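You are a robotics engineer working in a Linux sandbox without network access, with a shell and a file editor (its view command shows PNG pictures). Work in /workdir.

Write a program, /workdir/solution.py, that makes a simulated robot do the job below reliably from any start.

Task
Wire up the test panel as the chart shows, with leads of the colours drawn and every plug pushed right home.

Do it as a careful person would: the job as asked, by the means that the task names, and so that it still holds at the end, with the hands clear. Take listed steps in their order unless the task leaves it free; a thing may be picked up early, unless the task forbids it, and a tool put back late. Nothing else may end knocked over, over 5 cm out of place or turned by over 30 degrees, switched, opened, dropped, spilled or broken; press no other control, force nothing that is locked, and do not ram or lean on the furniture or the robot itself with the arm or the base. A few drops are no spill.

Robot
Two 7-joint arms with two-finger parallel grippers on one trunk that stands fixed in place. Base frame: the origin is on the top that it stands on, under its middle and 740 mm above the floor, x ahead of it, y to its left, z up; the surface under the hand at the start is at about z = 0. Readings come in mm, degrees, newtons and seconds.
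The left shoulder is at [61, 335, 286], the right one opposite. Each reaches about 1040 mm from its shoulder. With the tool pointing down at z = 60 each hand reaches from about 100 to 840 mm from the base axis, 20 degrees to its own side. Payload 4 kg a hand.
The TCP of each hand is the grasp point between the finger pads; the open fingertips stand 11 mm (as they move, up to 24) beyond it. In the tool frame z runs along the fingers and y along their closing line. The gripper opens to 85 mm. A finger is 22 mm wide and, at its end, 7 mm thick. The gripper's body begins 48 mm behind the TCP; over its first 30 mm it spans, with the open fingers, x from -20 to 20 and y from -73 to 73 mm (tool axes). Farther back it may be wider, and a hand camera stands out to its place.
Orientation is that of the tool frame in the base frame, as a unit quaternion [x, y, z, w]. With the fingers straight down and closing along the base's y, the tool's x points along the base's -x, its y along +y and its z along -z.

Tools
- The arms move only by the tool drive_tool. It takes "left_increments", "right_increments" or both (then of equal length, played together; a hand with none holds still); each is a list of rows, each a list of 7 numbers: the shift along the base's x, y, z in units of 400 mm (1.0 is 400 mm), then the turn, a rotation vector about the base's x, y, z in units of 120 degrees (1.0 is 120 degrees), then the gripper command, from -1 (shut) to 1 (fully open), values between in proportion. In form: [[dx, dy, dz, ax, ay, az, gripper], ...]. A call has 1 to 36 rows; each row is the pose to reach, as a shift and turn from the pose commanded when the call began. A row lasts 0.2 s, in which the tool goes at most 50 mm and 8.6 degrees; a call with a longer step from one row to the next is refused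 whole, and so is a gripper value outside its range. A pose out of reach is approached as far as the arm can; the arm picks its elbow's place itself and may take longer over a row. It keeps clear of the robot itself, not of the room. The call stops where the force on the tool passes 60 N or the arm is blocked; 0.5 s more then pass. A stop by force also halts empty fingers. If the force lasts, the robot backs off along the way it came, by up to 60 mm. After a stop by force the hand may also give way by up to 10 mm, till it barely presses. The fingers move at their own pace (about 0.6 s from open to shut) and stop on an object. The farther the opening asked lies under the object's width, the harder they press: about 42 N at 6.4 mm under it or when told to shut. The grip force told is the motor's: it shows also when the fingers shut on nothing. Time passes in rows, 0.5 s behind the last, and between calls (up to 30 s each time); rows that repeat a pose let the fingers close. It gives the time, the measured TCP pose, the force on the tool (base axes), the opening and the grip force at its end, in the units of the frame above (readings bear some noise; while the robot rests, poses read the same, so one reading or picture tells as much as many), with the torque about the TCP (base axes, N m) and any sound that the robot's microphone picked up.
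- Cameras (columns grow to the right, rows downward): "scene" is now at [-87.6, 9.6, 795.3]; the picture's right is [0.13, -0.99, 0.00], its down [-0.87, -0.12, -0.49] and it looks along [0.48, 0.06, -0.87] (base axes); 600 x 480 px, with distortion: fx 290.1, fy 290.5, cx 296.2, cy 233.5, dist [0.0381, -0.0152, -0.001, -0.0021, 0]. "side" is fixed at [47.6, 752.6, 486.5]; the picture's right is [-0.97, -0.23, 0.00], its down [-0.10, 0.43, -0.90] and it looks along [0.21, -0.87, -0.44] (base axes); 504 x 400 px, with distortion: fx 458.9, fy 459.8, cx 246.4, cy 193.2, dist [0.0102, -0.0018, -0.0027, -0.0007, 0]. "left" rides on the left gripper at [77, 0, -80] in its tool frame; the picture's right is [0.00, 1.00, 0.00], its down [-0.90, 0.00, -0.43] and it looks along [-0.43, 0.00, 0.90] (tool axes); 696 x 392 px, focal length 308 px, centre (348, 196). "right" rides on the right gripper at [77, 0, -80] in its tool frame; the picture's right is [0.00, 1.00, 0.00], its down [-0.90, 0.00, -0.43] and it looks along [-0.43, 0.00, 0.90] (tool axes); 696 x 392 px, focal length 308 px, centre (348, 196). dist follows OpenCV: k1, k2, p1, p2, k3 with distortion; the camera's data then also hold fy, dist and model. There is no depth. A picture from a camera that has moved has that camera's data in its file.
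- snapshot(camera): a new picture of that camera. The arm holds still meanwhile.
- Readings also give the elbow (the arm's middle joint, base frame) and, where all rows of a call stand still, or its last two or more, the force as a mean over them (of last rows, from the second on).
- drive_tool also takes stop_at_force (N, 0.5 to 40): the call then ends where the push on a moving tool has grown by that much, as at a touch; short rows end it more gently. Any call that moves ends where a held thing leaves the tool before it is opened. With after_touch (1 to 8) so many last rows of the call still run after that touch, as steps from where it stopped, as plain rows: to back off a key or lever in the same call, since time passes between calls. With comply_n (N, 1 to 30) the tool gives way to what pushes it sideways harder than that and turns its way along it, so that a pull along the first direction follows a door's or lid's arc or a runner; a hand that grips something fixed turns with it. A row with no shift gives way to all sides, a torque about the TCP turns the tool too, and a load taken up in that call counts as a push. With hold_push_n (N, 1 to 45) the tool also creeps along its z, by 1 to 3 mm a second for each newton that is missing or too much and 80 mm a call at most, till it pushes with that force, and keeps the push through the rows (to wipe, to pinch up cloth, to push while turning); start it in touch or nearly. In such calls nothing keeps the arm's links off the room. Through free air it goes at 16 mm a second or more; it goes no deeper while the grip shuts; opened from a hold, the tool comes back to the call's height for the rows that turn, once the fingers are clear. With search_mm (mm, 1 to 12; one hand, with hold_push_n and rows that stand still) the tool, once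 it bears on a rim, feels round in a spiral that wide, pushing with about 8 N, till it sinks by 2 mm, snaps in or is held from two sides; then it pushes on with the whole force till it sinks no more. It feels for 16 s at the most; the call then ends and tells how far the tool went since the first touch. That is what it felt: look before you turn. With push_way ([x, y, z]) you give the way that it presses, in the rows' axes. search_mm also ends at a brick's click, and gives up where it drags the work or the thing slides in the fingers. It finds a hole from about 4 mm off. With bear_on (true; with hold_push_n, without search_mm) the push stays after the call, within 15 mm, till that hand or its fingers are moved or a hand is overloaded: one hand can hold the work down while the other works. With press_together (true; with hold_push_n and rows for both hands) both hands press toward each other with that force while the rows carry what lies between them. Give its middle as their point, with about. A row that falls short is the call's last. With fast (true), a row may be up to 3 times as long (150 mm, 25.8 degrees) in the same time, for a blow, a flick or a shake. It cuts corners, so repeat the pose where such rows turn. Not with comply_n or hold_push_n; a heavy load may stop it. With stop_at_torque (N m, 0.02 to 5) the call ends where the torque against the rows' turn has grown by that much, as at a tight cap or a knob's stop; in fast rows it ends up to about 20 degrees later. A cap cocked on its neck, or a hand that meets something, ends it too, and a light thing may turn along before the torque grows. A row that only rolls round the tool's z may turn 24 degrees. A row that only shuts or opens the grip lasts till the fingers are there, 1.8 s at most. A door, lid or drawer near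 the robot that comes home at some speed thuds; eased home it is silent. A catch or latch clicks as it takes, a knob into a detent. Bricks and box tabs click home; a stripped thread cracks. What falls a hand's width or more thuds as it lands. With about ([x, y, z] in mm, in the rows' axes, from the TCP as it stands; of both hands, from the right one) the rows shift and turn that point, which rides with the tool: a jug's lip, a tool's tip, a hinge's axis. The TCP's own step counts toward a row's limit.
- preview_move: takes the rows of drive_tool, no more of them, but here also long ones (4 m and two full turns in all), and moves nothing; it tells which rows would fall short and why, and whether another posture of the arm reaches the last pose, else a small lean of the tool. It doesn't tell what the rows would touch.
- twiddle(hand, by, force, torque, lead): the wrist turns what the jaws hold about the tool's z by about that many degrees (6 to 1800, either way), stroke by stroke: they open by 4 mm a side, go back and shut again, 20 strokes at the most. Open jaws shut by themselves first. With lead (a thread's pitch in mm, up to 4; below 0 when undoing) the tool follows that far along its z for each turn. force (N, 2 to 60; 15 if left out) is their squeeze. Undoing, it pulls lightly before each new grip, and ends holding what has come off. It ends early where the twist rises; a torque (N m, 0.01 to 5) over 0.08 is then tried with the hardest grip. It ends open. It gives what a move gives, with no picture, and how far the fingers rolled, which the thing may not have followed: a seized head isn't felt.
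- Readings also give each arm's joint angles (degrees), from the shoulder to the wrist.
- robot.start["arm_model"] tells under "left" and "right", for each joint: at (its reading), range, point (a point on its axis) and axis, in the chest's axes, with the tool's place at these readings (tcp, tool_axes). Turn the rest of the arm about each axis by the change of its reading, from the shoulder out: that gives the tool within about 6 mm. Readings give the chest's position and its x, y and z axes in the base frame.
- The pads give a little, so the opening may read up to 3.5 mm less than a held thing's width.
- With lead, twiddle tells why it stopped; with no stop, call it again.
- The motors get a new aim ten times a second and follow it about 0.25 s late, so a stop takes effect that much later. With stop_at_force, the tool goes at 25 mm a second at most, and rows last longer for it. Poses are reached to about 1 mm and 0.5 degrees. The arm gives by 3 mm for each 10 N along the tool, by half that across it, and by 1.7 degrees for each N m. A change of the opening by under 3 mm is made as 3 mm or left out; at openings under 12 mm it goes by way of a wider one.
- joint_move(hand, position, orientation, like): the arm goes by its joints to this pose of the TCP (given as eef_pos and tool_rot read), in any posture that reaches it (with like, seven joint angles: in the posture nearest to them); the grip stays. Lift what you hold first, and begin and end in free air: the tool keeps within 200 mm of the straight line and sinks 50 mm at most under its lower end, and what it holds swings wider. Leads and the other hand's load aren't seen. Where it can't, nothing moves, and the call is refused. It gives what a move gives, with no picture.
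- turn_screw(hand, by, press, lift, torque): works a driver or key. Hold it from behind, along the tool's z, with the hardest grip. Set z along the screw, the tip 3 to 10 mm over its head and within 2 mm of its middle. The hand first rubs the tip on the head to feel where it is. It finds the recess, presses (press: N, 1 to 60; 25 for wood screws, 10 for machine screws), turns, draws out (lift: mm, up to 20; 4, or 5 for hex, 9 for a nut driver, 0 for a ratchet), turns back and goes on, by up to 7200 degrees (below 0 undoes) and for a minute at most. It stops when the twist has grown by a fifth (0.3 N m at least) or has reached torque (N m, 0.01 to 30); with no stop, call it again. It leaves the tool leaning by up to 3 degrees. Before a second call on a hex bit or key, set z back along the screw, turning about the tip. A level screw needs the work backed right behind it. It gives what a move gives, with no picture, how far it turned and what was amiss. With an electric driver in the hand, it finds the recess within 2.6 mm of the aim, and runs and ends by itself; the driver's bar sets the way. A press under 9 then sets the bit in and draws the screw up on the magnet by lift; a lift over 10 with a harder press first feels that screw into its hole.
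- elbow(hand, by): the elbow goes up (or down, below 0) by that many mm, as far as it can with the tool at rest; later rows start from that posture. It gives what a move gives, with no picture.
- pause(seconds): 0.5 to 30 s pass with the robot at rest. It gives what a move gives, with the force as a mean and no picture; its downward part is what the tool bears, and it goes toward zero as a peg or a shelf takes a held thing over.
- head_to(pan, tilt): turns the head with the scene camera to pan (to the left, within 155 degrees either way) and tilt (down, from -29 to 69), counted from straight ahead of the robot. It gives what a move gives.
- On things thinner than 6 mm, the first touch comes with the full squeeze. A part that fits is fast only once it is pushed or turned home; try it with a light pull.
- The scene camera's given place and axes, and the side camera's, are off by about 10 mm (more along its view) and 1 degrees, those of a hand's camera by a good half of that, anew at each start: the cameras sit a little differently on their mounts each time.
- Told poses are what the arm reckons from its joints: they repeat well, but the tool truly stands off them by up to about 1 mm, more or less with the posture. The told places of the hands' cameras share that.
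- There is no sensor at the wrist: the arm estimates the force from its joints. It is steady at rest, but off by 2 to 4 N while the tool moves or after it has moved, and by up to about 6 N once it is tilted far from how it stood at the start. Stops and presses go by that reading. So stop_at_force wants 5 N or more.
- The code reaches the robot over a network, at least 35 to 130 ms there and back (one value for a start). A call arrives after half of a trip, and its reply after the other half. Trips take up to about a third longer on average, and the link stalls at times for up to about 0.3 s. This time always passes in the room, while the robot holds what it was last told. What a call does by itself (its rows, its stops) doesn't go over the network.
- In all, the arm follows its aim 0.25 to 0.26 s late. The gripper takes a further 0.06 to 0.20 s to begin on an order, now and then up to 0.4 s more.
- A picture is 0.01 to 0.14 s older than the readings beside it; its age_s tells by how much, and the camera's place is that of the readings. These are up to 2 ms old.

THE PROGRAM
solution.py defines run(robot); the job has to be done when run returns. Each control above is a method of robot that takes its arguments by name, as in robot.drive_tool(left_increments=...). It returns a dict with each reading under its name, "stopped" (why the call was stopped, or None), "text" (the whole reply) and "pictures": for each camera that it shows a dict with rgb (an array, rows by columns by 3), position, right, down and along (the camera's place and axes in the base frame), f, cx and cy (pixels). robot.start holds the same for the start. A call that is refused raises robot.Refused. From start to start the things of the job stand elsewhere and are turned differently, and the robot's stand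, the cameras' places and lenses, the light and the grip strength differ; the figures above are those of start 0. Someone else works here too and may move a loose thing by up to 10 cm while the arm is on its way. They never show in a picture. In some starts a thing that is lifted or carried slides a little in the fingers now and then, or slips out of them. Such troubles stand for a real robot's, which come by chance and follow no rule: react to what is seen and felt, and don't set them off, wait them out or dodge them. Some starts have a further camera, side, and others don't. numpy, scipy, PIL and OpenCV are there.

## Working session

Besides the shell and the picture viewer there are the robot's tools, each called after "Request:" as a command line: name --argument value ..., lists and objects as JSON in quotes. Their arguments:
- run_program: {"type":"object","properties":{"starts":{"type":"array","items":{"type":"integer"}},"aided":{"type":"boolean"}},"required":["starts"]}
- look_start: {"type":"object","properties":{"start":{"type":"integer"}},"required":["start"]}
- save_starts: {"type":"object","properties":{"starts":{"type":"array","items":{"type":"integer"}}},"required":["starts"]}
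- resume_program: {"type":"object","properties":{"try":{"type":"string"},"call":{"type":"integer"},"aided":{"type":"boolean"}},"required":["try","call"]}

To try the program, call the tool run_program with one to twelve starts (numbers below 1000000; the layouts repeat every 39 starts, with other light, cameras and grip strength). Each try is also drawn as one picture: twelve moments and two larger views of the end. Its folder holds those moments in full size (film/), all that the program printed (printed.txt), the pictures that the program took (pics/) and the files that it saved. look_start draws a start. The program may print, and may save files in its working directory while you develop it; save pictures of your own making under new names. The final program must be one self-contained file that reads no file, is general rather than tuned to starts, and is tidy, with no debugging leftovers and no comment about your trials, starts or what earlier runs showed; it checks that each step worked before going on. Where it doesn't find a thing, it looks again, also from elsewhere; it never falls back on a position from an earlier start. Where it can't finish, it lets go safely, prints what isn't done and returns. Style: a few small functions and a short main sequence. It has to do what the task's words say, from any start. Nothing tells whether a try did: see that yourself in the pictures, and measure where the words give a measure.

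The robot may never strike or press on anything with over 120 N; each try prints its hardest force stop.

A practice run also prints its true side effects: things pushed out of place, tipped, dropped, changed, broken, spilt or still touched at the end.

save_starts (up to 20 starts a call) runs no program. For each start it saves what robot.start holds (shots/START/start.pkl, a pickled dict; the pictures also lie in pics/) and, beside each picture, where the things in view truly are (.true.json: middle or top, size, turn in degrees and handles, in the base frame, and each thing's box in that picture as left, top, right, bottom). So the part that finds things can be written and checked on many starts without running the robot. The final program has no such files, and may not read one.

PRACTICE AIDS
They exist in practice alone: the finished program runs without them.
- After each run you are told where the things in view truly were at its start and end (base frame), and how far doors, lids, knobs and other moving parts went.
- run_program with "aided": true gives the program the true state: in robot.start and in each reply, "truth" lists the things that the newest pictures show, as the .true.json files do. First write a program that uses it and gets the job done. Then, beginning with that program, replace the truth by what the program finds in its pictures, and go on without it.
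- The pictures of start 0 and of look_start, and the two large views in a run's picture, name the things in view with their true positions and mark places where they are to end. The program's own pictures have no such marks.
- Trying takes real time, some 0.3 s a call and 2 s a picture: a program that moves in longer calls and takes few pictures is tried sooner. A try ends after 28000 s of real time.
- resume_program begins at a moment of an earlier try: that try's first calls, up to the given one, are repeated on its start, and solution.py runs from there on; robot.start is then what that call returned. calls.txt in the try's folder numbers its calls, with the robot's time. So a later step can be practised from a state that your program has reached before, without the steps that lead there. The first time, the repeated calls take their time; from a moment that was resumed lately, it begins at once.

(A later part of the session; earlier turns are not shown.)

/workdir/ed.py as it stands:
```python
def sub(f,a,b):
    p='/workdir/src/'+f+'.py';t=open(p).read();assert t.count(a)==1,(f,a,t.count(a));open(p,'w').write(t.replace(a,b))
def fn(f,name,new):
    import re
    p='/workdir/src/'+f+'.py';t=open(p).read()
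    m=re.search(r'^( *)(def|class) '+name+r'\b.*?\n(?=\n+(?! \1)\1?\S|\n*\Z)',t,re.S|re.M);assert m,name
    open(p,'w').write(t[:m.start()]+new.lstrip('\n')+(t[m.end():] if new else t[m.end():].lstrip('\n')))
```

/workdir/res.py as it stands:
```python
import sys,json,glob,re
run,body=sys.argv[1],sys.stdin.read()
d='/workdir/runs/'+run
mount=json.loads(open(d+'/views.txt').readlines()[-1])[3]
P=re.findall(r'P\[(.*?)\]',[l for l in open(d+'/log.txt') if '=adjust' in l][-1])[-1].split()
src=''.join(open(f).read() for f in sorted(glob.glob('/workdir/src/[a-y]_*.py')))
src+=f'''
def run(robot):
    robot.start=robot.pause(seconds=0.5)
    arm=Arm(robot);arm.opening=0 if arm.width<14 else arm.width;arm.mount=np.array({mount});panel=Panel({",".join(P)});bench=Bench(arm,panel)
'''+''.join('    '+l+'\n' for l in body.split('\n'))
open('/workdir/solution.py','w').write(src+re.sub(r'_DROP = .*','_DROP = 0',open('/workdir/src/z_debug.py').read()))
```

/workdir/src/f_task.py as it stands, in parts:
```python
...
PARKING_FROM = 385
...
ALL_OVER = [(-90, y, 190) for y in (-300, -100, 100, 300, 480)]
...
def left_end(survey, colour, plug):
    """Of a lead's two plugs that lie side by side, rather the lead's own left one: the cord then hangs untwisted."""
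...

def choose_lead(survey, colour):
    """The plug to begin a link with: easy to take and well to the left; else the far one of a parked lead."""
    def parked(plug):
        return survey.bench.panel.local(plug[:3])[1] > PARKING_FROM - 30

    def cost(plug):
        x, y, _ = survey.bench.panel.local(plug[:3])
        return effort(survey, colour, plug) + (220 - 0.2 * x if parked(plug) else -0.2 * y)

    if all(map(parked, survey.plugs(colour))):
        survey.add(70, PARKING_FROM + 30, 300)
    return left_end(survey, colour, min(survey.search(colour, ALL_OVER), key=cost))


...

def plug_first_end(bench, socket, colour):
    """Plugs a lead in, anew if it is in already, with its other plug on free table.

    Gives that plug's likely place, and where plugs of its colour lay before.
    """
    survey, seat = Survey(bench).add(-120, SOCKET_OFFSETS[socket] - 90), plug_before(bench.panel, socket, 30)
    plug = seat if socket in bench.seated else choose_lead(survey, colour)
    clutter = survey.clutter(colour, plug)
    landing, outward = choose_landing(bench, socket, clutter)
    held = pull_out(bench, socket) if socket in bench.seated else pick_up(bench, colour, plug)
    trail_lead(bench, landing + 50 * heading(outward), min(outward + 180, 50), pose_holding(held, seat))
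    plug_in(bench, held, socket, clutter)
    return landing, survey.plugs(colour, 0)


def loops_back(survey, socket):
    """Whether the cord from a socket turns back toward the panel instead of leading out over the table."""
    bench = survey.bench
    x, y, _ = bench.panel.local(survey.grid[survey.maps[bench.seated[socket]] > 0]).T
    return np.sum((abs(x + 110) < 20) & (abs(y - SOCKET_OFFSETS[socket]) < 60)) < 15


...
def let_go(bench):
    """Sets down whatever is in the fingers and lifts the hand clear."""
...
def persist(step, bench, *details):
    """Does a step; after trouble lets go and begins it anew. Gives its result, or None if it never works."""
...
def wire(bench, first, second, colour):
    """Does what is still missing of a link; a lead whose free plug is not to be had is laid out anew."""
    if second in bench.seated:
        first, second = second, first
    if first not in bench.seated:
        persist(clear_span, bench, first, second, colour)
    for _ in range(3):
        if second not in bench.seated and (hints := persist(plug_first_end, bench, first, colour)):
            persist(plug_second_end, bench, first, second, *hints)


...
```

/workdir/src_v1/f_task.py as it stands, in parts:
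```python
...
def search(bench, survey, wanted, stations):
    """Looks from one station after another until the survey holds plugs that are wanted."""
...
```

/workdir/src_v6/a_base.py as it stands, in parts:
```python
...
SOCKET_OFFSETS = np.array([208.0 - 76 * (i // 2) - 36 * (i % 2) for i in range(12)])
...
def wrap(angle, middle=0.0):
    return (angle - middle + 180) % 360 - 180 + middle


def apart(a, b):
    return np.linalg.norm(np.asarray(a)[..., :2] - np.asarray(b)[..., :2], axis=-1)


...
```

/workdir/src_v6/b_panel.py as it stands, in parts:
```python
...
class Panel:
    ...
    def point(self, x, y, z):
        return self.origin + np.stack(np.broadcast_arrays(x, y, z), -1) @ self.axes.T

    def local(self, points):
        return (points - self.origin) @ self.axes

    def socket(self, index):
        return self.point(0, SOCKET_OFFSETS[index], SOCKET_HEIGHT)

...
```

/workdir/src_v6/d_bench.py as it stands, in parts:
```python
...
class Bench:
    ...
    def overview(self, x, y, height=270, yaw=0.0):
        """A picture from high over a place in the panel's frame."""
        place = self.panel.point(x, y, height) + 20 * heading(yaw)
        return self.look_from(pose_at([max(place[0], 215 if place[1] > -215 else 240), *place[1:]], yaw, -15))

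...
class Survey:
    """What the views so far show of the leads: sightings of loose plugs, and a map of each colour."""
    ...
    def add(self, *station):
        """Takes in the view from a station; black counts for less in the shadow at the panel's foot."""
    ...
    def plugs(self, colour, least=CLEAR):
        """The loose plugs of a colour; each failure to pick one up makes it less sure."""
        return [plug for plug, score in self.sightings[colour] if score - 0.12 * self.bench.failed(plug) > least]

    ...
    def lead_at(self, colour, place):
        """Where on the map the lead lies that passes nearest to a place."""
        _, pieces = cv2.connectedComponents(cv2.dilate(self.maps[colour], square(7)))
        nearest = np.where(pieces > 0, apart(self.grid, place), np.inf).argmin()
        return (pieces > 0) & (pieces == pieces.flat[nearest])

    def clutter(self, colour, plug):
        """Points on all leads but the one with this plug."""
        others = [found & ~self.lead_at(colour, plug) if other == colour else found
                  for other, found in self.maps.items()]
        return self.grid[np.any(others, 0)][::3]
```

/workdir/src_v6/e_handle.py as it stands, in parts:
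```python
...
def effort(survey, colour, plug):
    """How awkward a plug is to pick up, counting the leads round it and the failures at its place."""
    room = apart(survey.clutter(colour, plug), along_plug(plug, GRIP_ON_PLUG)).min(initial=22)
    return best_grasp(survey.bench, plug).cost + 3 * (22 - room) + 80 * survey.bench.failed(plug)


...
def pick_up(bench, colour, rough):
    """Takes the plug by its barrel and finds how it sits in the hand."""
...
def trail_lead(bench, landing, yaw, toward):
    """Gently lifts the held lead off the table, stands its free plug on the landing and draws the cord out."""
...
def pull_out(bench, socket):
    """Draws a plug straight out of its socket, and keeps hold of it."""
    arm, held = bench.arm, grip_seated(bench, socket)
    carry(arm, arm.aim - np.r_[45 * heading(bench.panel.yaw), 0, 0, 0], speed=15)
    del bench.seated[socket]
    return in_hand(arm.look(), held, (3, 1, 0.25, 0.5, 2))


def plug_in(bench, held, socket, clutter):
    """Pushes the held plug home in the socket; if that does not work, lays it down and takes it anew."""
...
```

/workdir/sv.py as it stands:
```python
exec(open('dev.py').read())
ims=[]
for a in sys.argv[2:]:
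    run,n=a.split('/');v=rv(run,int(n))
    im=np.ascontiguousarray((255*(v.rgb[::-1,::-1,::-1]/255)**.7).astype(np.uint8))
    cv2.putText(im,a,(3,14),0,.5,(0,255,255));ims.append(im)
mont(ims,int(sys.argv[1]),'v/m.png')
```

Request:
resume_program --try "029_start311" --call 349

```text
start 311: the program ran to its end; ended at 655 s after 36 calls; force stops 0; side effects: none; picture: runs/030_start311/film.png
truly, at the start (base frame, mm): red patch lead middle [184.0, 377.0, 3.0]; red banana plug middle [286.0, 369.0, 6.0], turned -111.0 degrees; red banana plug middle [265.0, 314.0, 6.0], turned -111.0 degrees; red patch lead middle [199.0, -9.0, 3.0]; red banana plug middle [295.0, 29.0, 6.0], turned -85.0 degrees; red banana plug middle [300.0, -29.0, 6.0], turned -85.0 degrees; yellow patch lead middle [262.0, -248.0, 3.0]; yellow banana plug middle [357.0, -210.0, 6.0], turned -85.0 degrees; yellow banana plug middle [362.0, -268.0, 6.0], turned -85.0 degrees; yellow patch lead middle [243.0, 134.0, 6.0]; yellow banana plug middle [346.0, 133.0, 6.0], turned -111.0 degrees; yellow banana plug middle [325.0, 79.0, 6.0], turned -111.0 degrees; blue patch lead middle [146.0, 107.0, 3.0]; blue banana plug middle [232.0, 163.0, 6.0], turned -73.0 degrees; blue banana plug middle [249.0, 108.0, 6.0], turned -73.0 degrees; black patch lead middle [145.0, -140.0, 3.0]
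truly, at the end (base frame, mm): red patch lead middle [268.0, 220.0, 22.0]; red banana plug middle [363.0, 258.0, 42.0], turned -90.0 degrees; red banana plug middle [363.0, 182.0, 42.0], turned -90.0 degrees; red patch lead middle [271.0, 164.0, 21.0]; red banana plug middle [363.0, 222.0, 42.0], turned -90.0 degrees; red banana plug middle [363.0, 106.0, 42.0], turned -90.0 degrees; yellow patch lead middle [262.0, -248.0, 3.0]; yellow banana plug middle [357.0, -210.0, 6.0], turned -85.0 degrees; yellow banana plug middle [362.0, -268.0, 6.0], turned -85.0 degrees; yellow patch lead middle [336.0, -3.0, 32.0]; yellow banana plug middle [363.0, -46.0, 42.0], turned -90.0 degrees; yellow banana plug middle [363.0, 70.0, 42.0], turned -91.0 degrees; blue patch lead middle [460.0, 507.0, 4.0]; blue banana plug middle [566.0, 434.0, 6.0], turned -123.0 degrees; blue banana plug middle [357.0, 427.0, 6.0], turned 139.0 degrees; black patch lead middle [270.0, 88.0, 22.0]
end 36 654.5 4
```

```bash
cd /workdir && grep -v fit_plug runs/030_start311/log.txt | cut -c1-170; cut -c1-110 runs/030_start311/moves.txt | head -20; ls runs/030_start311/film runs/030_start311/pics | tr '\n' ' '
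```

```text
1 594s >plug_second_end  5 8 [275.4 -85.4 5.6] ()
4 597s  survey yel(-13 -317 6 100) yel(-132 -148 -150 99) yel(-37 -260 6 47)
4 597s  >pick_up  yellow [242.5 -98.7 5.6 -150.0 0.0]
13 614s  =pick_up -> (yellow [5.8 -0.1 -1.1 -0.0 -0.2] True)
13 614s  =loops_back  5 -> True
15 629s  >enter_socket  (yellow [5.8 -0.1 -1.1 -0.0 -0.2] True) 8
19 636s   =socket_shift v19 P[375.3 49.7 0.1] 8 -> [0.0 -0.2 -0.2]
22 641s  =enter_socket -> (True (yellow [5.8 -0.1 -1.1 -0.0 -0.2] True))
29 648s  =push_home  -> True
33 652s  =seat_gap  8 -> -0.55
1 594s [333.3 69.8 66.2 -0.0 -0.1 -0.1] F [0.4 -1.2 -0.1] w 36.00 q 7 41 -54 116 -134 -47 -88
2 596s [275.8 -36.0 230.2 0.1 -14.9 -0.1] F [0.1 -0.6 -0.5] w 85.30 q 14 41 -66 85 -157 -81 -80
3 597s [275.5 -35.7 230.1 0.1 -14.9 -0.1] F [-0.1 -0.8 -0.4] w 85.30 q 14 41 -66 85 -157 -81 -80
5 606s [243.1 -99.3 70.0 -149.7 0.2 0.3] F [-2.1 -1.3 -0.2] w 50.30 q 27 68 -82 99 -111 -80 27
6 607s [242.9 -99.4 70.2 -149.6 0.2 0.3] F [-2.1 -1.3 -0.2] w 50.30 q 27 68 -82 99 -111 -80 27
8 609s [246.1 -95.4 50.0 -151.0 0.2 0.3] F [0.1 -1.0 0.0] w 24.50 q 26 70 -82 100 -108 -78 28
9 610s [246.5 -96.0 26.7 -151.0 0.2 0.3] F [0.9 -1.0 -0.4] w 24.50 q 27 72 -79 101 -106 -76 27
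11 612s [247.0 -95.8 6.8 -151.0 0.2 0.3] F [0.3 -0.4 -0.3] w 24.50 q 27 74 -78 101 -104 -75 26
12 614s [246.8 -95.9 6.8 -151.0 0.2 0.3] F [0.3 -0.6 -0.2] w 11.60 q 27 74 -78 101 -104 -75 26
14 625s [225.8 -47.0 235.0 0.0 -0.0 0.0] F [0.4 -0.4 -1.3] w 11.60 q 24 31 -66 95 -151 -74 -95
15 629s [225.6 -46.9 59.9 0.0 -0.0 0.0] F [-0.6 -1.7 -0.6] w 11.60 q 33 44 -51 110 -134 -49 -108
16 630s [225.6 -46.4 69.8 0.0 -0.0 0.0] F [0.3 -0.2 -0.4] w 11.60 q 32 43 -52 110 -136 -50 -108
17 635s [328.4 -46.6 69.8 0.0 -0.0 0.0] F [-1.9 -1.8 0.1] w 11.60 q 23 48 -52 100 -135 -56 -93
18 636s [327.2 -46.6 42.9 0.0 -0.0 0.0] F [0.7 -1.0 -0.3] w 11.60 q 24 50 -50 101 -133 -52 -95
20 638s [336.6 -46.4 43.1 0.5 0.5 -0.0] F [-0.9 -1.3 -1.0] w 11.60 q 24 50 -49 100 -132 -53 -95
21 639s [334.8 -46.5 43.4 0.0 -0.1 0.0] F [0.2 -2.1 0.4] w 11.60 q 24 50 -50 100 -133 -53 -94
22 641s [347.6 -46.2 43.2 0.0 -0.2 0.0] F [-4.8 -0.7 0.3] w 11.60 q 23 51 -50 98 -133 -54 -92
23 642s [351.1 -46.2 43.2 0.0 -0.2 0.1] F [-4.9 -0.7 1.0] w 11.60 q 22 52 -50 98 -132 -55 -92
24 643s [352.9 -46.1 43.2 -0.2 -0.3 0.2] F [-8.2 -0.6 1.7] w 11.60 q 22 52 -50 97 -132 -55 -91
25 644s [353.9 -46.2 43.3 -0.3 -0.3 0.3] F [-10.5 0.0 3.1] w 11.60 q 22 52 -50 97 -132 -55 -91
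runs/030_start311/film: 00_0s.png 01_37s.png 02_61s.png 03_99s.png 04_133s.png 05_181s.png 06_215s.png 07_283s.png 08_351s.png 09_435s.png 10_541s.png 11_655s.png  runs/030_start311/pics: 390_left.json 390_left.png 394_left.json 394_left.png 398_left.json 398_left.png 401_left.json 401_left.png 404_left.json 404_left.png 410_left.json 410_left.png 425_left.json 425_left.png 428_left.json 428_left.png 
```

View /workdir/runs/030_start311/film.png

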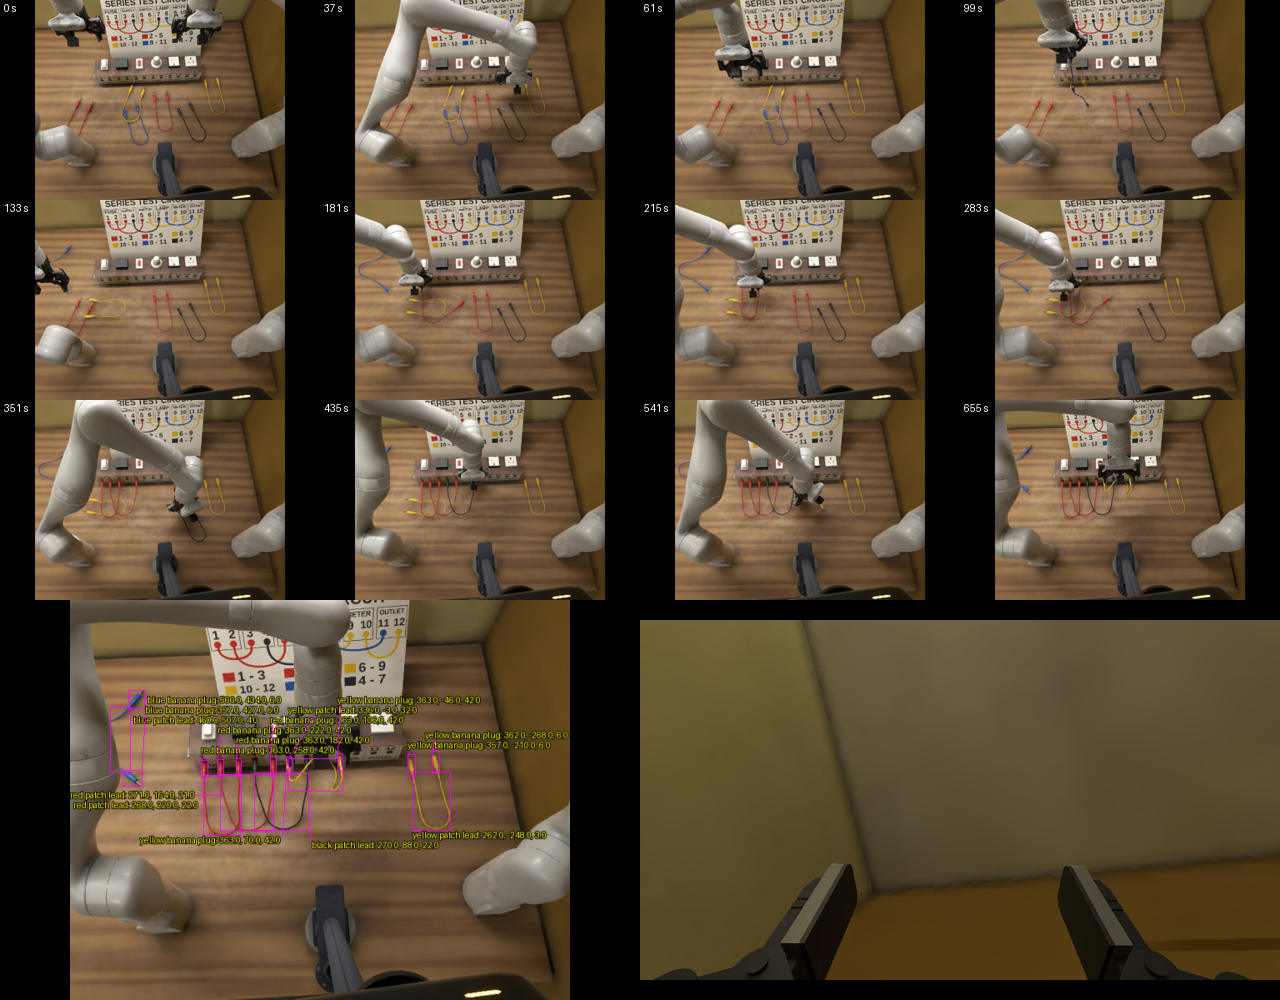

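```bash
cd /workdir && python - <<'E'
from ed import *
import re
s=open('src/f_task.py').read()
s=re.sub(r'def draw_out\(.*?\n\n\n','',s,flags=re.S,count=1)
open('src/f_task.py','w').write(s)
fn('f_task','choose_lead','''def choose_lead(survey, colour, wish):
    """The plug to begin a link with: the wished one; else an easy one well to the left, or a parked lead's far one."""
    def parked(plug):
        return survey.bench.panel.local(plug[:3])[1] > PARKING_FROM - 30

    def cost(plug):
        x, y, _ = survey.bench.panel.local(plug[:3])
        return effort(survey, colour, plug) + (220 - 0.2 * x if parked(plug) else -0.2 * y)

    if wish is not None:
        return min(survey.search(colour, ALL_OVER), key=lambda end: effort(survey, colour, end) + 2 * apart(end, wish))
    if all(map(parked, survey.plugs(colour))):
        survey.add(70, PARKING_FROM + 30, 300)
    return left_end(survey, colour, min(survey.search(colour, ALL_OVER), key=cost))
''')
sub('f_task','def plug_first_end(bench, socket, colour):','def plug_first_end(bench, socket, colour, wish):')
sub('f_task','else choose_lead(survey, colour)','else choose_lead(survey, colour, wish)')
fn('f_task','plug_second_end','''def free_end(survey, socket, landing, earlier):
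    """The loose plug of the lead that hangs from a socket."""
    def doubt(plug):
        lead = survey.grid[survey.lead_at(colour, panel.point(-50, SOCKET_OFFSETS[socket], 0))]
        unmoved = any(apart(plug, other) < 10 and abs(wrap(plug[3] - other[3])) < 25 for other in earlier)
        return apart(plug, landing) + 150 * (apart(lead, plug).min(initial=99) > 10) + 200 * unmoved

    panel, colour = survey.bench.panel, survey.bench.seated[socket]
    x, y, _ = panel.local(landing)
    stations = [(-120, y + 50, 230), (x, y, 150, -30), (-90, SOCKET_OFFSETS[socket], 150, 20), (-200, y, 270)]
    return min(survey.search(colour, stations, lambda end: doubt(end) < 350), key=doubt)


def plug_second_end(bench, first, socket, hints, may_swap):
    """Plugs in the free end of the lead in the first socket.

    A lead that hangs the wrong way round is taken out instead; then the end to begin with is given.
    """
    if socket in bench.seated or first not in bench.seated:
        return None
    survey, colour = Survey(bench), bench.seated[first]
    plug = free_end(survey, first, *hints)
    if may_swap and loops_back(survey, first):
        pull_out(bench, first)
        let_go(bench)
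        return plug
    plug_in(bench, pick_up(bench, colour, plug), socket, survey.clutter(colour, plug))
    return None
''')
sub('f_task','''    for _ in range(3):
        if second not in bench.seated and (hints := persist(plug_first_end, bench, first, colour)):
            persist(plug_second_end, bench, first, second, *hints)''','''    wish = None
    for may_swap in (True, True, False, False):
        if second not in bench.seated and (hints := persist(plug_first_end, bench, first, colour, wish)):
            wish = persist(plug_second_end, bench, first, second, hints, may_swap)''')
sub('z_debug','''    def choose_lead(survey, colour):
        p = _cl(survey, colour)
''','''    def choose_lead(survey, colour, wish):
        p = _cl(survey, colour, wish)
        if wish is not None: return p
''')
E
awk 'length>120' src/[a-f]*.py
cat > body1.txt <<'E'
bench.seated={0:'red',1:'red',2:'red',4:'red',3:'black',6:'black',5:'yellow'}
wish=plug_second_end(bench,5,8,(panel.point(-100,SOCKET_OFFSETS[5]-155,5.6),[]),True)
for may_swap in (True, False):
    if 8 not in bench.seated and (hints := persist(plug_first_end, bench, 5, 'yellow', wish)):
        wish = persist(plug_second_end, bench, 5, 8, hints, may_swap)
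bench.overview(-120,-40,200)
E
python res.py x29_start311 < body1.txt
```

```text
(no output)
```

Request:
resume_program --try "029_start311" --call 349

```text
start 311: the program ran to its end; ended at 936 s after 200 calls; force stops 2, the hardest at 78 N; side effects: none; picture: runs/031_start311/film.png
truly, at the start (base frame, mm): red patch lead middle [184.0, 377.0, 3.0]; red banana plug middle [286.0, 369.0, 6.0], turned -111.0 degrees; red banana plug middle [265.0, 314.0, 6.0], turned -111.0 degrees; red patch lead middle [199.0, -9.0, 3.0]; red banana plug middle [295.0, 29.0, 6.0], turned -85.0 degrees; red banana plug middle [300.0, -29.0, 6.0], turned -85.0 degrees; yellow patch lead middle [262.0, -248.0, 3.0]; yellow banana plug middle [357.0, -210.0, 6.0], turned -85.0 degrees; yellow banana plug middle [362.0, -268.0, 6.0], turned -85.0 degrees; yellow patch lead middle [243.0, 134.0, 6.0]; yellow banana plug middle [346.0, 133.0, 6.0], turned -111.0 degrees; yellow banana plug middle [325.0, 79.0, 6.0], turned -111.0 degrees; blue patch lead middle [146.0, 107.0, 3.0]; blue banana plug middle [232.0, 163.0, 6.0], turned -73.0 degrees; blue banana plug middle [249.0, 108.0, 6.0], turned -73.0 degrees; black patch lead middle [145.0, -140.0, 3.0]
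truly, at the end (base frame, mm): red patch lead middle [268.0, 220.0, 22.0]; red banana plug middle [363.0, 258.0, 42.0], turned -90.0 degrees; red banana plug middle [363.0, 182.0, 42.0], turned -90.0 degrees; red patch lead middle [270.0, 164.0, 23.0]; red banana plug middle [363.0, 222.0, 42.0], turned -90.0 degrees; red banana plug middle [363.0, 106.0, 42.0], turned -90.0 degrees; yellow patch lead middle [262.0, -248.0, 3.0]; yellow banana plug middle [357.0, -210.0, 6.0], turned -85.0 degrees; yellow banana plug middle [362.0, -268.0, 6.0], turned -85.0 degrees; yellow patch lead middle [333.0, 4.0, 32.0]; yellow banana plug middle [363.0, -46.0, 42.0], turned -90.0 degrees; yellow banana plug middle [363.0, 70.0, 42.0], turned -90.0 degrees; blue patch lead middle [460.0, 507.0, 4.0]; blue banana plug middle [566.0, 434.0, 6.0], turned -123.0 degrees; blue banana plug middle [357.0, 427.0, 6.0], turned 139.0 degrees; black patch lead middle [271.0, 73.0, 45.0]
end 200 936.4 36
```

```bash
cd /workdir && grep -v fit_plug runs/031_start311/log.txt | cut -c1-170; cut -d, -f1 runs/031_start311/views.txt | tr '\n' ' '
```

```text
1 594s >plug_second_end  5 8 ([275.4 -85.4 5.6] ()) True
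4 597s  survey yel(-13 -318 6 99) yel(-133 -147 -150 99) yel(-37 -261 0 45)
4 597s  =loops_back  5 -> True
4 597s  >pull_out  5
4 597s   >grip_seated  5
8 606s   =grip_seated -> (yellow [8.0 0.0 -1.0 0.0 0.0] True)
10 611s  =pull_out -> (yellow [8.1 0.2 -1.0 0.3 0.9] True)
10 611s  >let_go 
15 621s =plug_second_end -> [242.2 -97.9 5.6 -150.0 0.0]
15 621s >plug_first_end  5 yellow [242.2 -97.9 5.6 -150.0 0.0]
18 624s  survey yel(-13 -318 6 99) yel(-134 -146 -150 95) yel(-58 20 18 93) yel(-23 -260 6 87)
18 624s  =roomiest  # [275.4 -85.4 0.0] # 45 -> [275.4 -85.4 5.6 -62.8 0.0]
18 624s  >pick_up  yellow [240.6 -96.6 5.6 -150.0 0.0]
27 640s  =pick_up -> (yellow [5.6 0.1 -0.8 0.1 0.1] True)
27 640s  >trail_lead  [260.1 -133.0 5.6] 50 [327.6 69.6 42.8 -0.0 -0.1 0.0]
31 665s  >enter_socket  (yellow [5.6 0.1 -0.8 0.1 0.1] True) 5
34 671s   =socket_shift v34 P[375.3 49.7 0.1] 5 -> [-0.0 0.0 0.2]
36 674s  =enter_socket -> (True (yellow [5.6 0.1 -0.8 0.1 0.1] True))
42 681s  =push_home  -> True
46 684s  =seat_gap  5 -> -0.41
46 684s =plug_first_end -> ([275.4 -85.4 5.6] ([362.1 -269.1 5.6 6.0 0.0] [240.6 -96.6 5.6 -150.0 0.0] [317.1 69.9 5.6 18.0 0.0] [351.6 -210.6 5.6 6.0 0.0] [362.1 26.4 5.
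46 684s >plug_second_end  5 8 ([275.4 -85.4 5.6] ([362.1 -269.1 5.6 6.0 0.0] [240.6 -96.6 5.6 -150.0 0.0] [317.1 69.9 5.6 18.0 0.0] [351.6 -210.6 5.6 6.0 0.0] [362.1 26.4
49 687s  survey yel(-14 -318 6 99) yel(-93 -3 -6 91) yel(-38 -261 0 43)
49 687s  =loops_back  5 -> False
49 687s  >pick_up  yellow [281.5 46.3 5.6 -6.0 0.0]
58 699s  =pick_up -> (yellow [5.0 0.2 -2.8 -0.6 -11.5] True)
58 699s  >enter_socket  (yellow [5.0 0.2 -2.8 -0.6 -11.5] True) 8
59 703s   STOP : the held thing left the tool; the commanded p [2.2 -1.9 -2.4]
60 703s  !! enter_socket Trouble('the arm did not get through: stopped in row 2 (left hand): the held thing left the tool; the commanded pose is now the measured one')
60 703s >let_go 
67 715s >plug_second_end  5 8 ([275.4 -85.4 5.6] ([362.1 -269.1 5.6 6.0 0.0] [240.6 -96.6 5.6 -150.0 0.0] [317.1 69.9 5.6 18.0 0.0] [351.6 -210.6 5.6 6.0 0.0] [362.1 26.4
70 718s  survey yel(-14 -317 6 99) yel(-91 -3 0 84) yel(-36 -260 6 49)
70 718s  =loops_back  5 -> False
70 718s  >pick_up  yellow [283.5 45.7 5.6 0.0 0.0]
79 729s  =pick_up -> (yellow [6.0 -0.5 -3.5 0.2 -2.8] True)
79 729s  >enter_socket  (yellow [6.0 -0.5 -3.5 0.2 -2.8] True) 8
81 736s   STOP : the force on the tool changed by as much as w [0.2 3.7 -2.4]
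82 738s  !! enter_socket Trouble("the arm did not get through: stopped in row 3 (left hand): the force on the tool changed by as much as was asked; the commanded pose now
82 738s >let_go 
89 751s >plug_second_end  5 8 ([275.4 -85.4 5.6] ([362.1 -269.1 5.6 6.0 0.0] [240.6 -96.6 5.6 -150.0 0.0] [317.1 69.9 5.6 18.0 0.0] [351.6 -210.6 5.6 6.0 0.0] [362.1 26.4
92 754s  survey yel(-13 -318 6 99) yel(-66 -41 -12 88) yel(-36 -261 0 45)
92 754s  =loops_back  5 -> False
92 754s  >pick_up  yellow [309.2 8.3 5.6 -12.0 0.0]
98 762s  !! pick_up Trouble('the yellow plug has moved')
98 762s >let_go 
103 770s >plug_second_end  5 8 ([275.4 -85.4 5.6] ([362.1 -269.1 5.6 6.0 0.0] [240.6 -96.6 5.6 -150.0 0.0] [317.1 69.9 5.6 18.0 0.0] [351.6 -210.6 5.6 6.0 0.0] [362.1 26.
106 773s  survey yel(-13 -318 6 99) yel(-66 -40 0 87) yel(-39 -262 0 41)
106 773s  =loops_back  5 -> False
106 773s  >pick_up  yellow [309.2 9.1 5.6 0.0 0.0]
106 773s   >draw_clear  yellow [309.2 9.1 5.6 0.0 0.0]
109 778s    survey red(-17 73 0 50) yel(-17 -259 6 99) yel(-70 -43 -6 98)
110 778s    =grasp_on_cord  v110 yellow [309.2 9.1 5.6 0.0 0.0] -> (0.00 [269.0 9.0 4.4 -18.0 0.0 0.0] 24.00 True)
115 790s    STOP ): the force on the tool changed by as much as  [4.1 0.8 -1.0]
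116 792s   =draw_clear -> True
116 792s  !! pick_up Trouble('a yellow plug had to be drawn clear first')
116 792s >let_go 
119 797s STOP : the force on the tool passed its limit at 78  [10.9 0.8 -17.8]
120 798s STOP : the force on the tool passed its limit at 74  [0.1 -0.3 -1.3]
121 801s >plug_second_end  5 8 ([275.4 -85.4 5.6] ([362.1 -269.1 5.6 6.0 0.0] [240.6 -96.6 5.6 -150.0 0.0] [317.1 69.9 5.6 18.0 0.0] [351.6 -210.6 5.6 6.0 0.0] [362.1 26.
124 804s  survey yel(-12 -318 6 100) yel(-197 -14 174 99) yel(-38 -261 6 45)
124 804s  =loops_back  5 -> True
124 804s  >pull_out  5
124 804s   >grip_seated  5
128 812s   =grip_seated -> (yellow [8.0 0.0 -1.0 0.0 0.0] True)
130 818s  =pull_out -> (yellow [8.3 0.1 -1.0 0.4 1.1] True)
130 818s  >let_go 
135 827s =plug_second_end -> [178.2 34.6 5.6 174.0 0.0]
135 827s >plug_first_end  5 yellow [178.2 34.6 5.6 174.0 0.0]
138 830s  survey yel(-12 -318 6 99) yel(-58 16 -12 97) yel(-211 -9 -132 97) yel(-24 -261 6 85) bla(-76 0 162 42)
138 830s  =roomiest  # [275.4 -85.4 0.0] # 45 -> [275.4 -85.4 5.6 -62.8 0.0]
138 830s  >pick_up  yellow [163.3 40.5 5.6 -132.0 0.0]
147 846s  =pick_up -> (yellow [6.0 -0.1 -2.2 0.1 -4.8] True)
147 846s  >trail_lead  [260.1 -133.0 5.6] 50 [327.1 69.8 43.7 -0.0 4.8 0.0]
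150 872s  >enter_socket  (yellow [6.0 -0.1 -2.2 0.1 -4.8] True) 5
153 878s   =socket_shift v153 P[375.3 49.7 0.1] 5 -> [0.0 -0.0 0.2]
155 881s  =enter_socket -> (True (yellow [5.9 -0.2 -0.9 -0.2 -9.8] True))
163 889s  =push_home  -> True
167 893s  =seat_gap  5 -> -1.11
167 893s =plug_first_end -> ([275.4 -85.4 5.6] ([362.8 -268.5 5.6 6.0 0.0] [316.3 66.0 5.6 -12.0 0.0] [163.3 40.5 5.6 -132.0 0.0] [350.8 -211.5 5.6 6.0 0.0]))
167 893s >plug_second_end  5 8 ([275.4 -85.4 5.6] ([362.8 -268.5 5.6 6.0 0.0] [316.3 66.0 5.6 -12.0 0.0] [163.3 40.5 5.6 -132.0 0.0] [350.8 -211.5 5.6 6.0 0.0])) False
170 896s  survey yel(-66 -141 -84 99) yel(-13 -317 6 99) yel(-39 -261 0 45)
170 896s  >pick_up  yellow [308.6 -92.2 5.6 -84.0 0.0]
179 910s  =pick_up -> (yellow [5.1 -0.3 -1.3 0.2 -1.9] True)
179 910s  >enter_socket  (yellow [5.1 -0.3 -1.3 0.2 -1.9] True) 8
183 919s   =socket_shift v183 P[375.3 49.7 0.1] 8 -> [0.0 0.0 0.0]
186 923s  =enter_socket -> (True (yellow [5.1 -0.3 -1.3 0.2 -1.9] True))
193 930s  =push_home  -> True
197 934s  =seat_gap  8 -> -0.36
[4 [10 [18 [21 [24 [27 [34 [46 [49 [52 [55 [58 [70 [73 [76 [79 [92 [95 [98 [106 [109 [110 [124 [130 [138 [141 [144 [147 [153 [167 [170 [173 [176 [179 [183 [197 [200 
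```

```bash
cd /workdir && python sv.py 2 031_311/18 031_311/34 031_311/49 031_311/58 031_311/79 031_311/110 031_311/124 031_311/170; sed -n '/^11[0-9] /p;/^12[0-3] /p' runs/031_start311/moves.txt | cut -c1-130
```

```text
111 781s [269.2 8.8 50.6 -17.8 0.1 0.2] F [0.4 -0.7 -0.7] w 23.50 q 23 42 -50 116 -132 -45 -85
112 782s [268.4 9.3 24.7 -17.8 -0.1 0.1] F [0.1 -0.8 0.9] w 23.50 q 25 45 -47 117 -129 -42 -88
113 784s [268.1 8.8 4.7 -17.8 -0.1 0.1] F [-0.4 -1.5 -0.6] w 23.50 q 27 47 -44 118 -126 -39 -90
114 786s [268.3 9.0 4.9 -17.8 -0.1 0.1] F [-0.6 -1.2 -0.5] w 2.70 q 27 47 -44 118 -126 -39 -90
115 790s [233.8 10.9 15.4 -17.4 0.1 0.4] F [4.1 0.8 -1.0] w 2.70 q 31 44 -45 121 -126 -38 -96 stopped in row 20 (left hand): the f
116 792s [234.7 11.3 15.5 -17.5 0.1 0.4] F [0.0 -0.9 -0.3] w 20.10 q 30 44 -45 121 -126 -38 -96
117 794s [234.7 11.3 15.5 -17.5 0.1 0.4] F [0.0 -0.9 -0.3] w 24.10 q 30 44 -45 121 -126 -38 -96
118 796s [252.3 20.0 143.4 -18.5 1.7 1.1] F [32.4 10.2 -42.1] w 25.80 q 16 32 -62 113 -143 -56 -78
119 797s [263.5 24.9 146.0 -19.2 3.3 1.4] F [10.9 0.8 -17.8] w 24.10 q 15 31 -63 114 -142 -56 -77 stopped in row 2 (left hand): th
120 798s [277.3 36.5 172.9 -15.7 3.9 0.9] F [0.1 -0.3 -1.3] w 24.10 q 9 28 -65 112 -146 -58 -74 stopped in row 4 (left hand): the 
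121 801s [289.6 60.3 370.2 -0.3 0.2 0.0] F [0.0 -1.6 -1.5] w 24.10 q -6 16 -72 84 -165 -91 -66
122 803s [275.8 -36.3 229.6 0.3 -15.1 0.1] F [0.2 -1.1 0.1] w 85.30 q 16 40 -62 85 -160 -80 -78
123 804s [275.7 -35.9 230.1 0.2 -15.1 -0.1] F [-0.1 -1.0 -0.3] w 85.30 q 16 39 -63 85 -160 -80 -78
```

View /workdir/v/m.png

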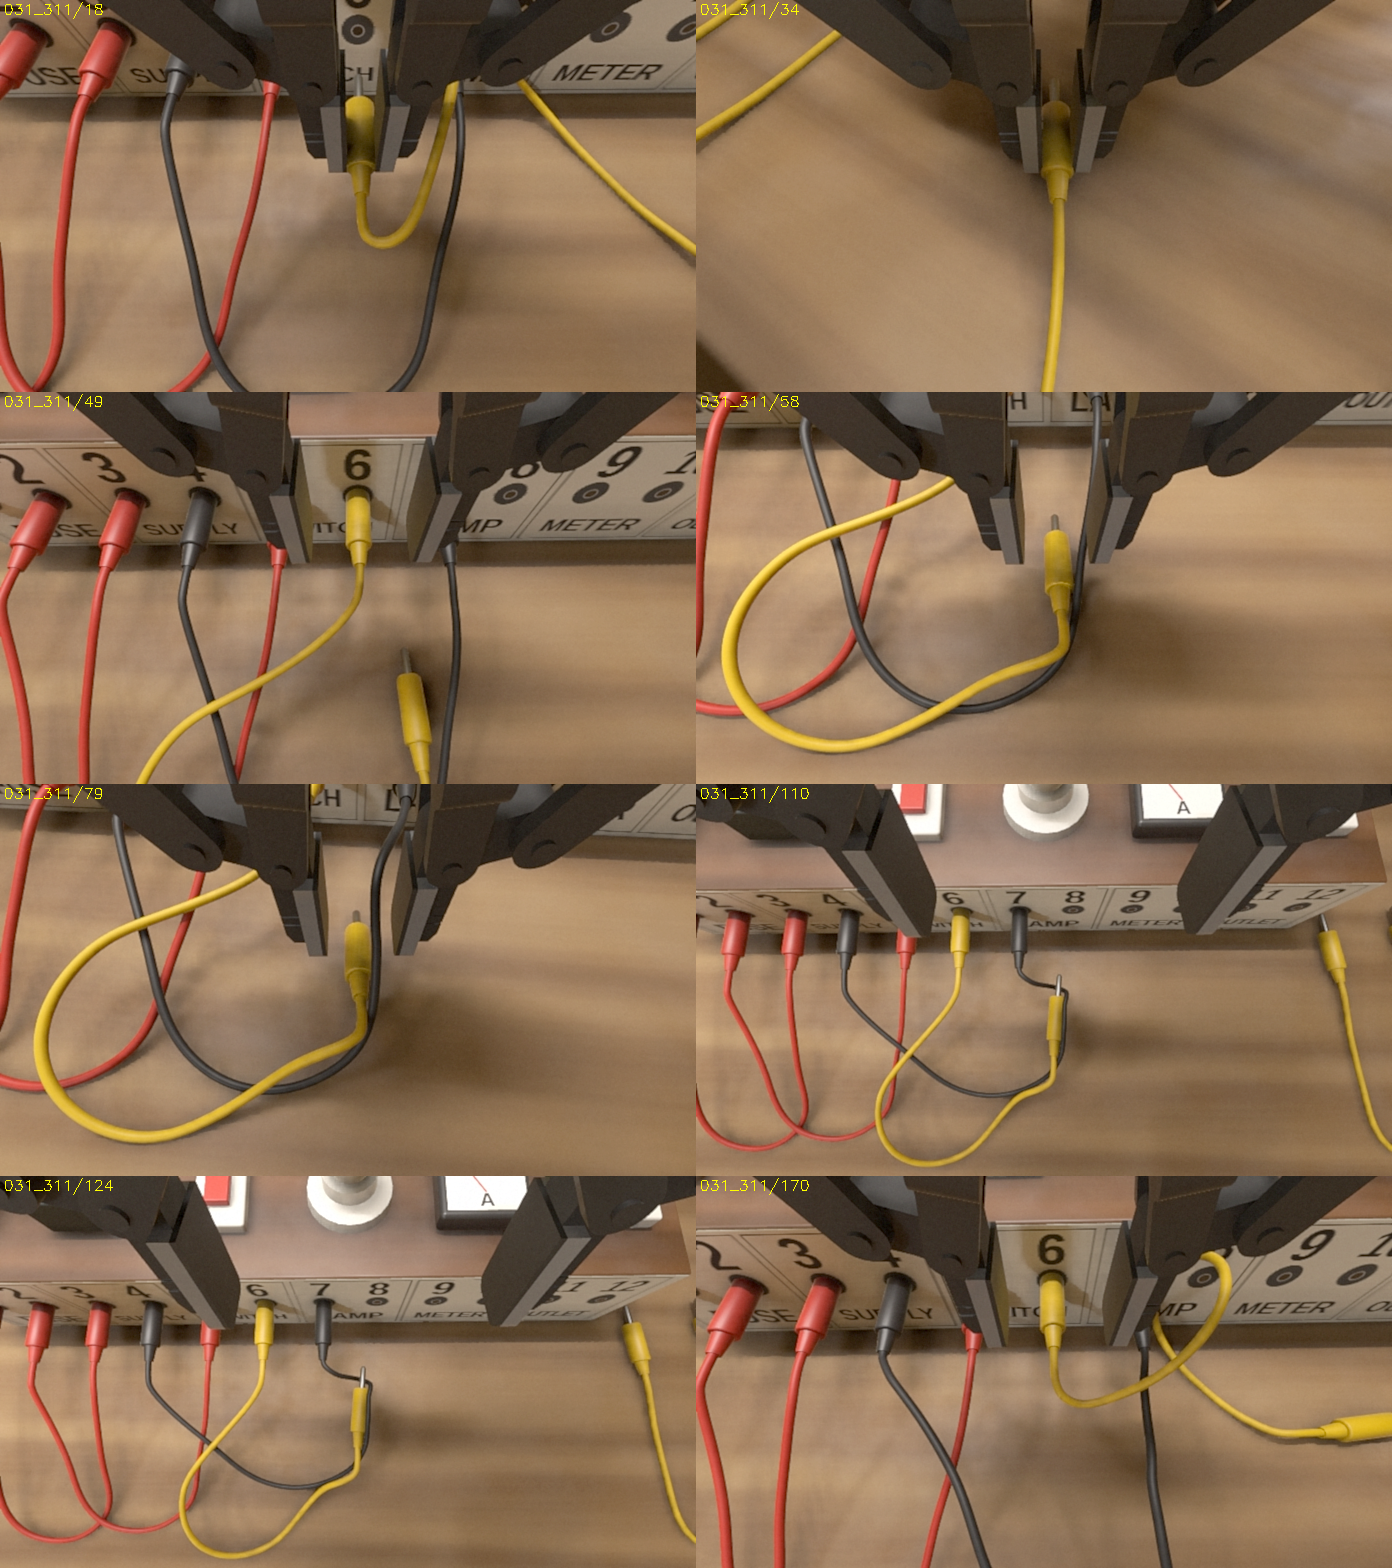

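```bash
cd /workdir && sed -n '/^2[6-9] /p;/^3[0-3] /p' runs/031_start311/moves.txt | cut -c1-130; sed -n '374,382p' runs/031_start311/calls.txt; python res.py x29_start311 <<'E'
bench.seated={0:'red',1:'red',2:'red',4:'red',3:'black',6:'black'}
global carry
c0=carry;ims=[]
def carry(arm,*poses,**k):
    for p in poses:
        c0(arm,p,**k)
        a=robot.snapshot(camera='side')['pictures']['side']['rgb'];b=robot.snapshot(camera='scene')['pictures']['scene']['rgb']
        ims.append(np.hstack([a[:380,100:400],b[:380,150:450]]))
trail_lead(bench,np.array([260.1,-133.0,5.6]),50,np.array([327.6,69.6,42.8,0,0,0]))
cv2.imwrite('hang.png',np.vstack([np.hstack(ims[i:i+2]) for i in (0,2,4)])[...,::-1])
E
```

```text
26 640s [245.0 -93.5 6.6 -147.5 0.0 0.1] F [0.1 -2.0 1.1] w 11.60 q 27 74 -78 102 -104 -76 22
28 656s [315.6 -93.5 350.3 0.2 0.1 0.1] F [-0.6 -1.3 -1.0] w 11.60 q 30 36 -62 61 -148 -99 -82
29 657s [315.6 -93.4 350.2 0.2 0.1 0.1] F [-0.6 -1.3 -1.0] w 11.60 q 30 36 -62 61 -148 -99 -82
30 660s [324.4 -56.6 349.9 50.2 -0.1 0.2] F [-0.8 -0.9 -1.1] w 11.60 q 27 29 -52 67 -157 -94 -124
31 665s [327.5 69.5 149.8 25.4 0.1 -0.1] F [0.0 -1.3 -0.2] w 11.60 q 3 30 -58 111 -149 -56 -101
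32 669s [327.7 69.5 69.9 0.3 -0.1 0.2] F [0.9 -1.4 0.7] w 11.60 q 7 41 -56 116 -133 -48 -90
33 671s [327.1 69.1 42.8 0.3 -0.1 0.2] F [-0.7 -1.0 1.5] w 11.60 q 10 44 -52 118 -129 -44 -94
374 638.7 s drive_tool
375 640.0 s drive_tool
376 640.1 s snapshot
377 656.0 s drive_tool
378 656.7 s drive_tool
379 660.1 s drive_tool
380 664.9 s drive_tool
381 668.9 s drive_tool
382 670.7 s drive_tool
```

Request:
resume_program --try "031_start311" --call 376

```text
start 311: the program ran to its end; ended at 669 s after 19 calls; force stops 0; side effects: tp yellow2 a is still touched; picture: runs/032_start311/film.png
truly, at the start (base frame, mm): red patch lead middle [184.0, 377.0, 3.0]; red banana plug middle [286.0, 369.0, 6.0], turned -111.0 degrees; red banana plug middle [265.0, 314.0, 6.0], turned -111.0 degrees; red patch lead middle [199.0, -9.0, 3.0]; red banana plug middle [295.0, 29.0, 6.0], turned -85.0 degrees; red banana plug middle [300.0, -29.0, 6.0], turned -85.0 degrees; yellow patch lead middle [262.0, -248.0, 3.0]; yellow banana plug middle [357.0, -210.0, 6.0], turned -85.0 degrees; yellow banana plug middle [362.0, -268.0, 6.0], turned -85.0 degrees; yellow patch lead middle [243.0, 134.0, 6.0]; yellow banana plug middle [346.0, 133.0, 6.0], turned -111.0 degrees; yellow banana plug middle [325.0, 79.0, 6.0], turned -111.0 degrees; blue patch lead middle [146.0, 107.0, 3.0]; blue banana plug middle [232.0, 163.0, 6.0], turned -73.0 degrees; blue banana plug middle [249.0, 108.0, 6.0], turned -73.0 degrees; black patch lead middle [145.0, -140.0, 3.0]
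truly, at the end (base frame, mm): red patch lead middle [268.0, 220.0, 22.0]; red banana plug middle [363.0, 258.0, 42.0], turned -90.0 degrees; red banana plug middle [363.0, 182.0, 42.0], turned -90.0 degrees; red patch lead middle [271.0, 164.0, 21.0]; red banana plug middle [363.0, 222.0, 42.0], turned -90.0 degrees; red banana plug middle [363.0, 106.0, 42.0], turned -90.0 degrees; yellow patch lead middle [262.0, -248.0, 3.0]; yellow banana plug middle [357.0, -210.0, 6.0], turned -85.0 degrees; yellow banana plug middle [362.0, -268.0, 6.0], turned -85.0 degrees; yellow patch lead middle [257.0, 92.0, 65.0]; yellow banana plug middle [332.0, 72.0, 150.0], turned -65.0 degrees; yellow banana plug middle [280.0, 42.0, 6.0], turned 93.0 degrees; blue patch lead middle [460.0, 507.0, 4.0]; blue banana plug middle [566.0, 434.0, 6.0], turned -123.0 degrees; blue banana plug middle [357.0, 427.0, 6.0], turned 139.0 degrees; black patch lead middle [271.0, 80.0, 22.0]
end 19 669.3 0
```

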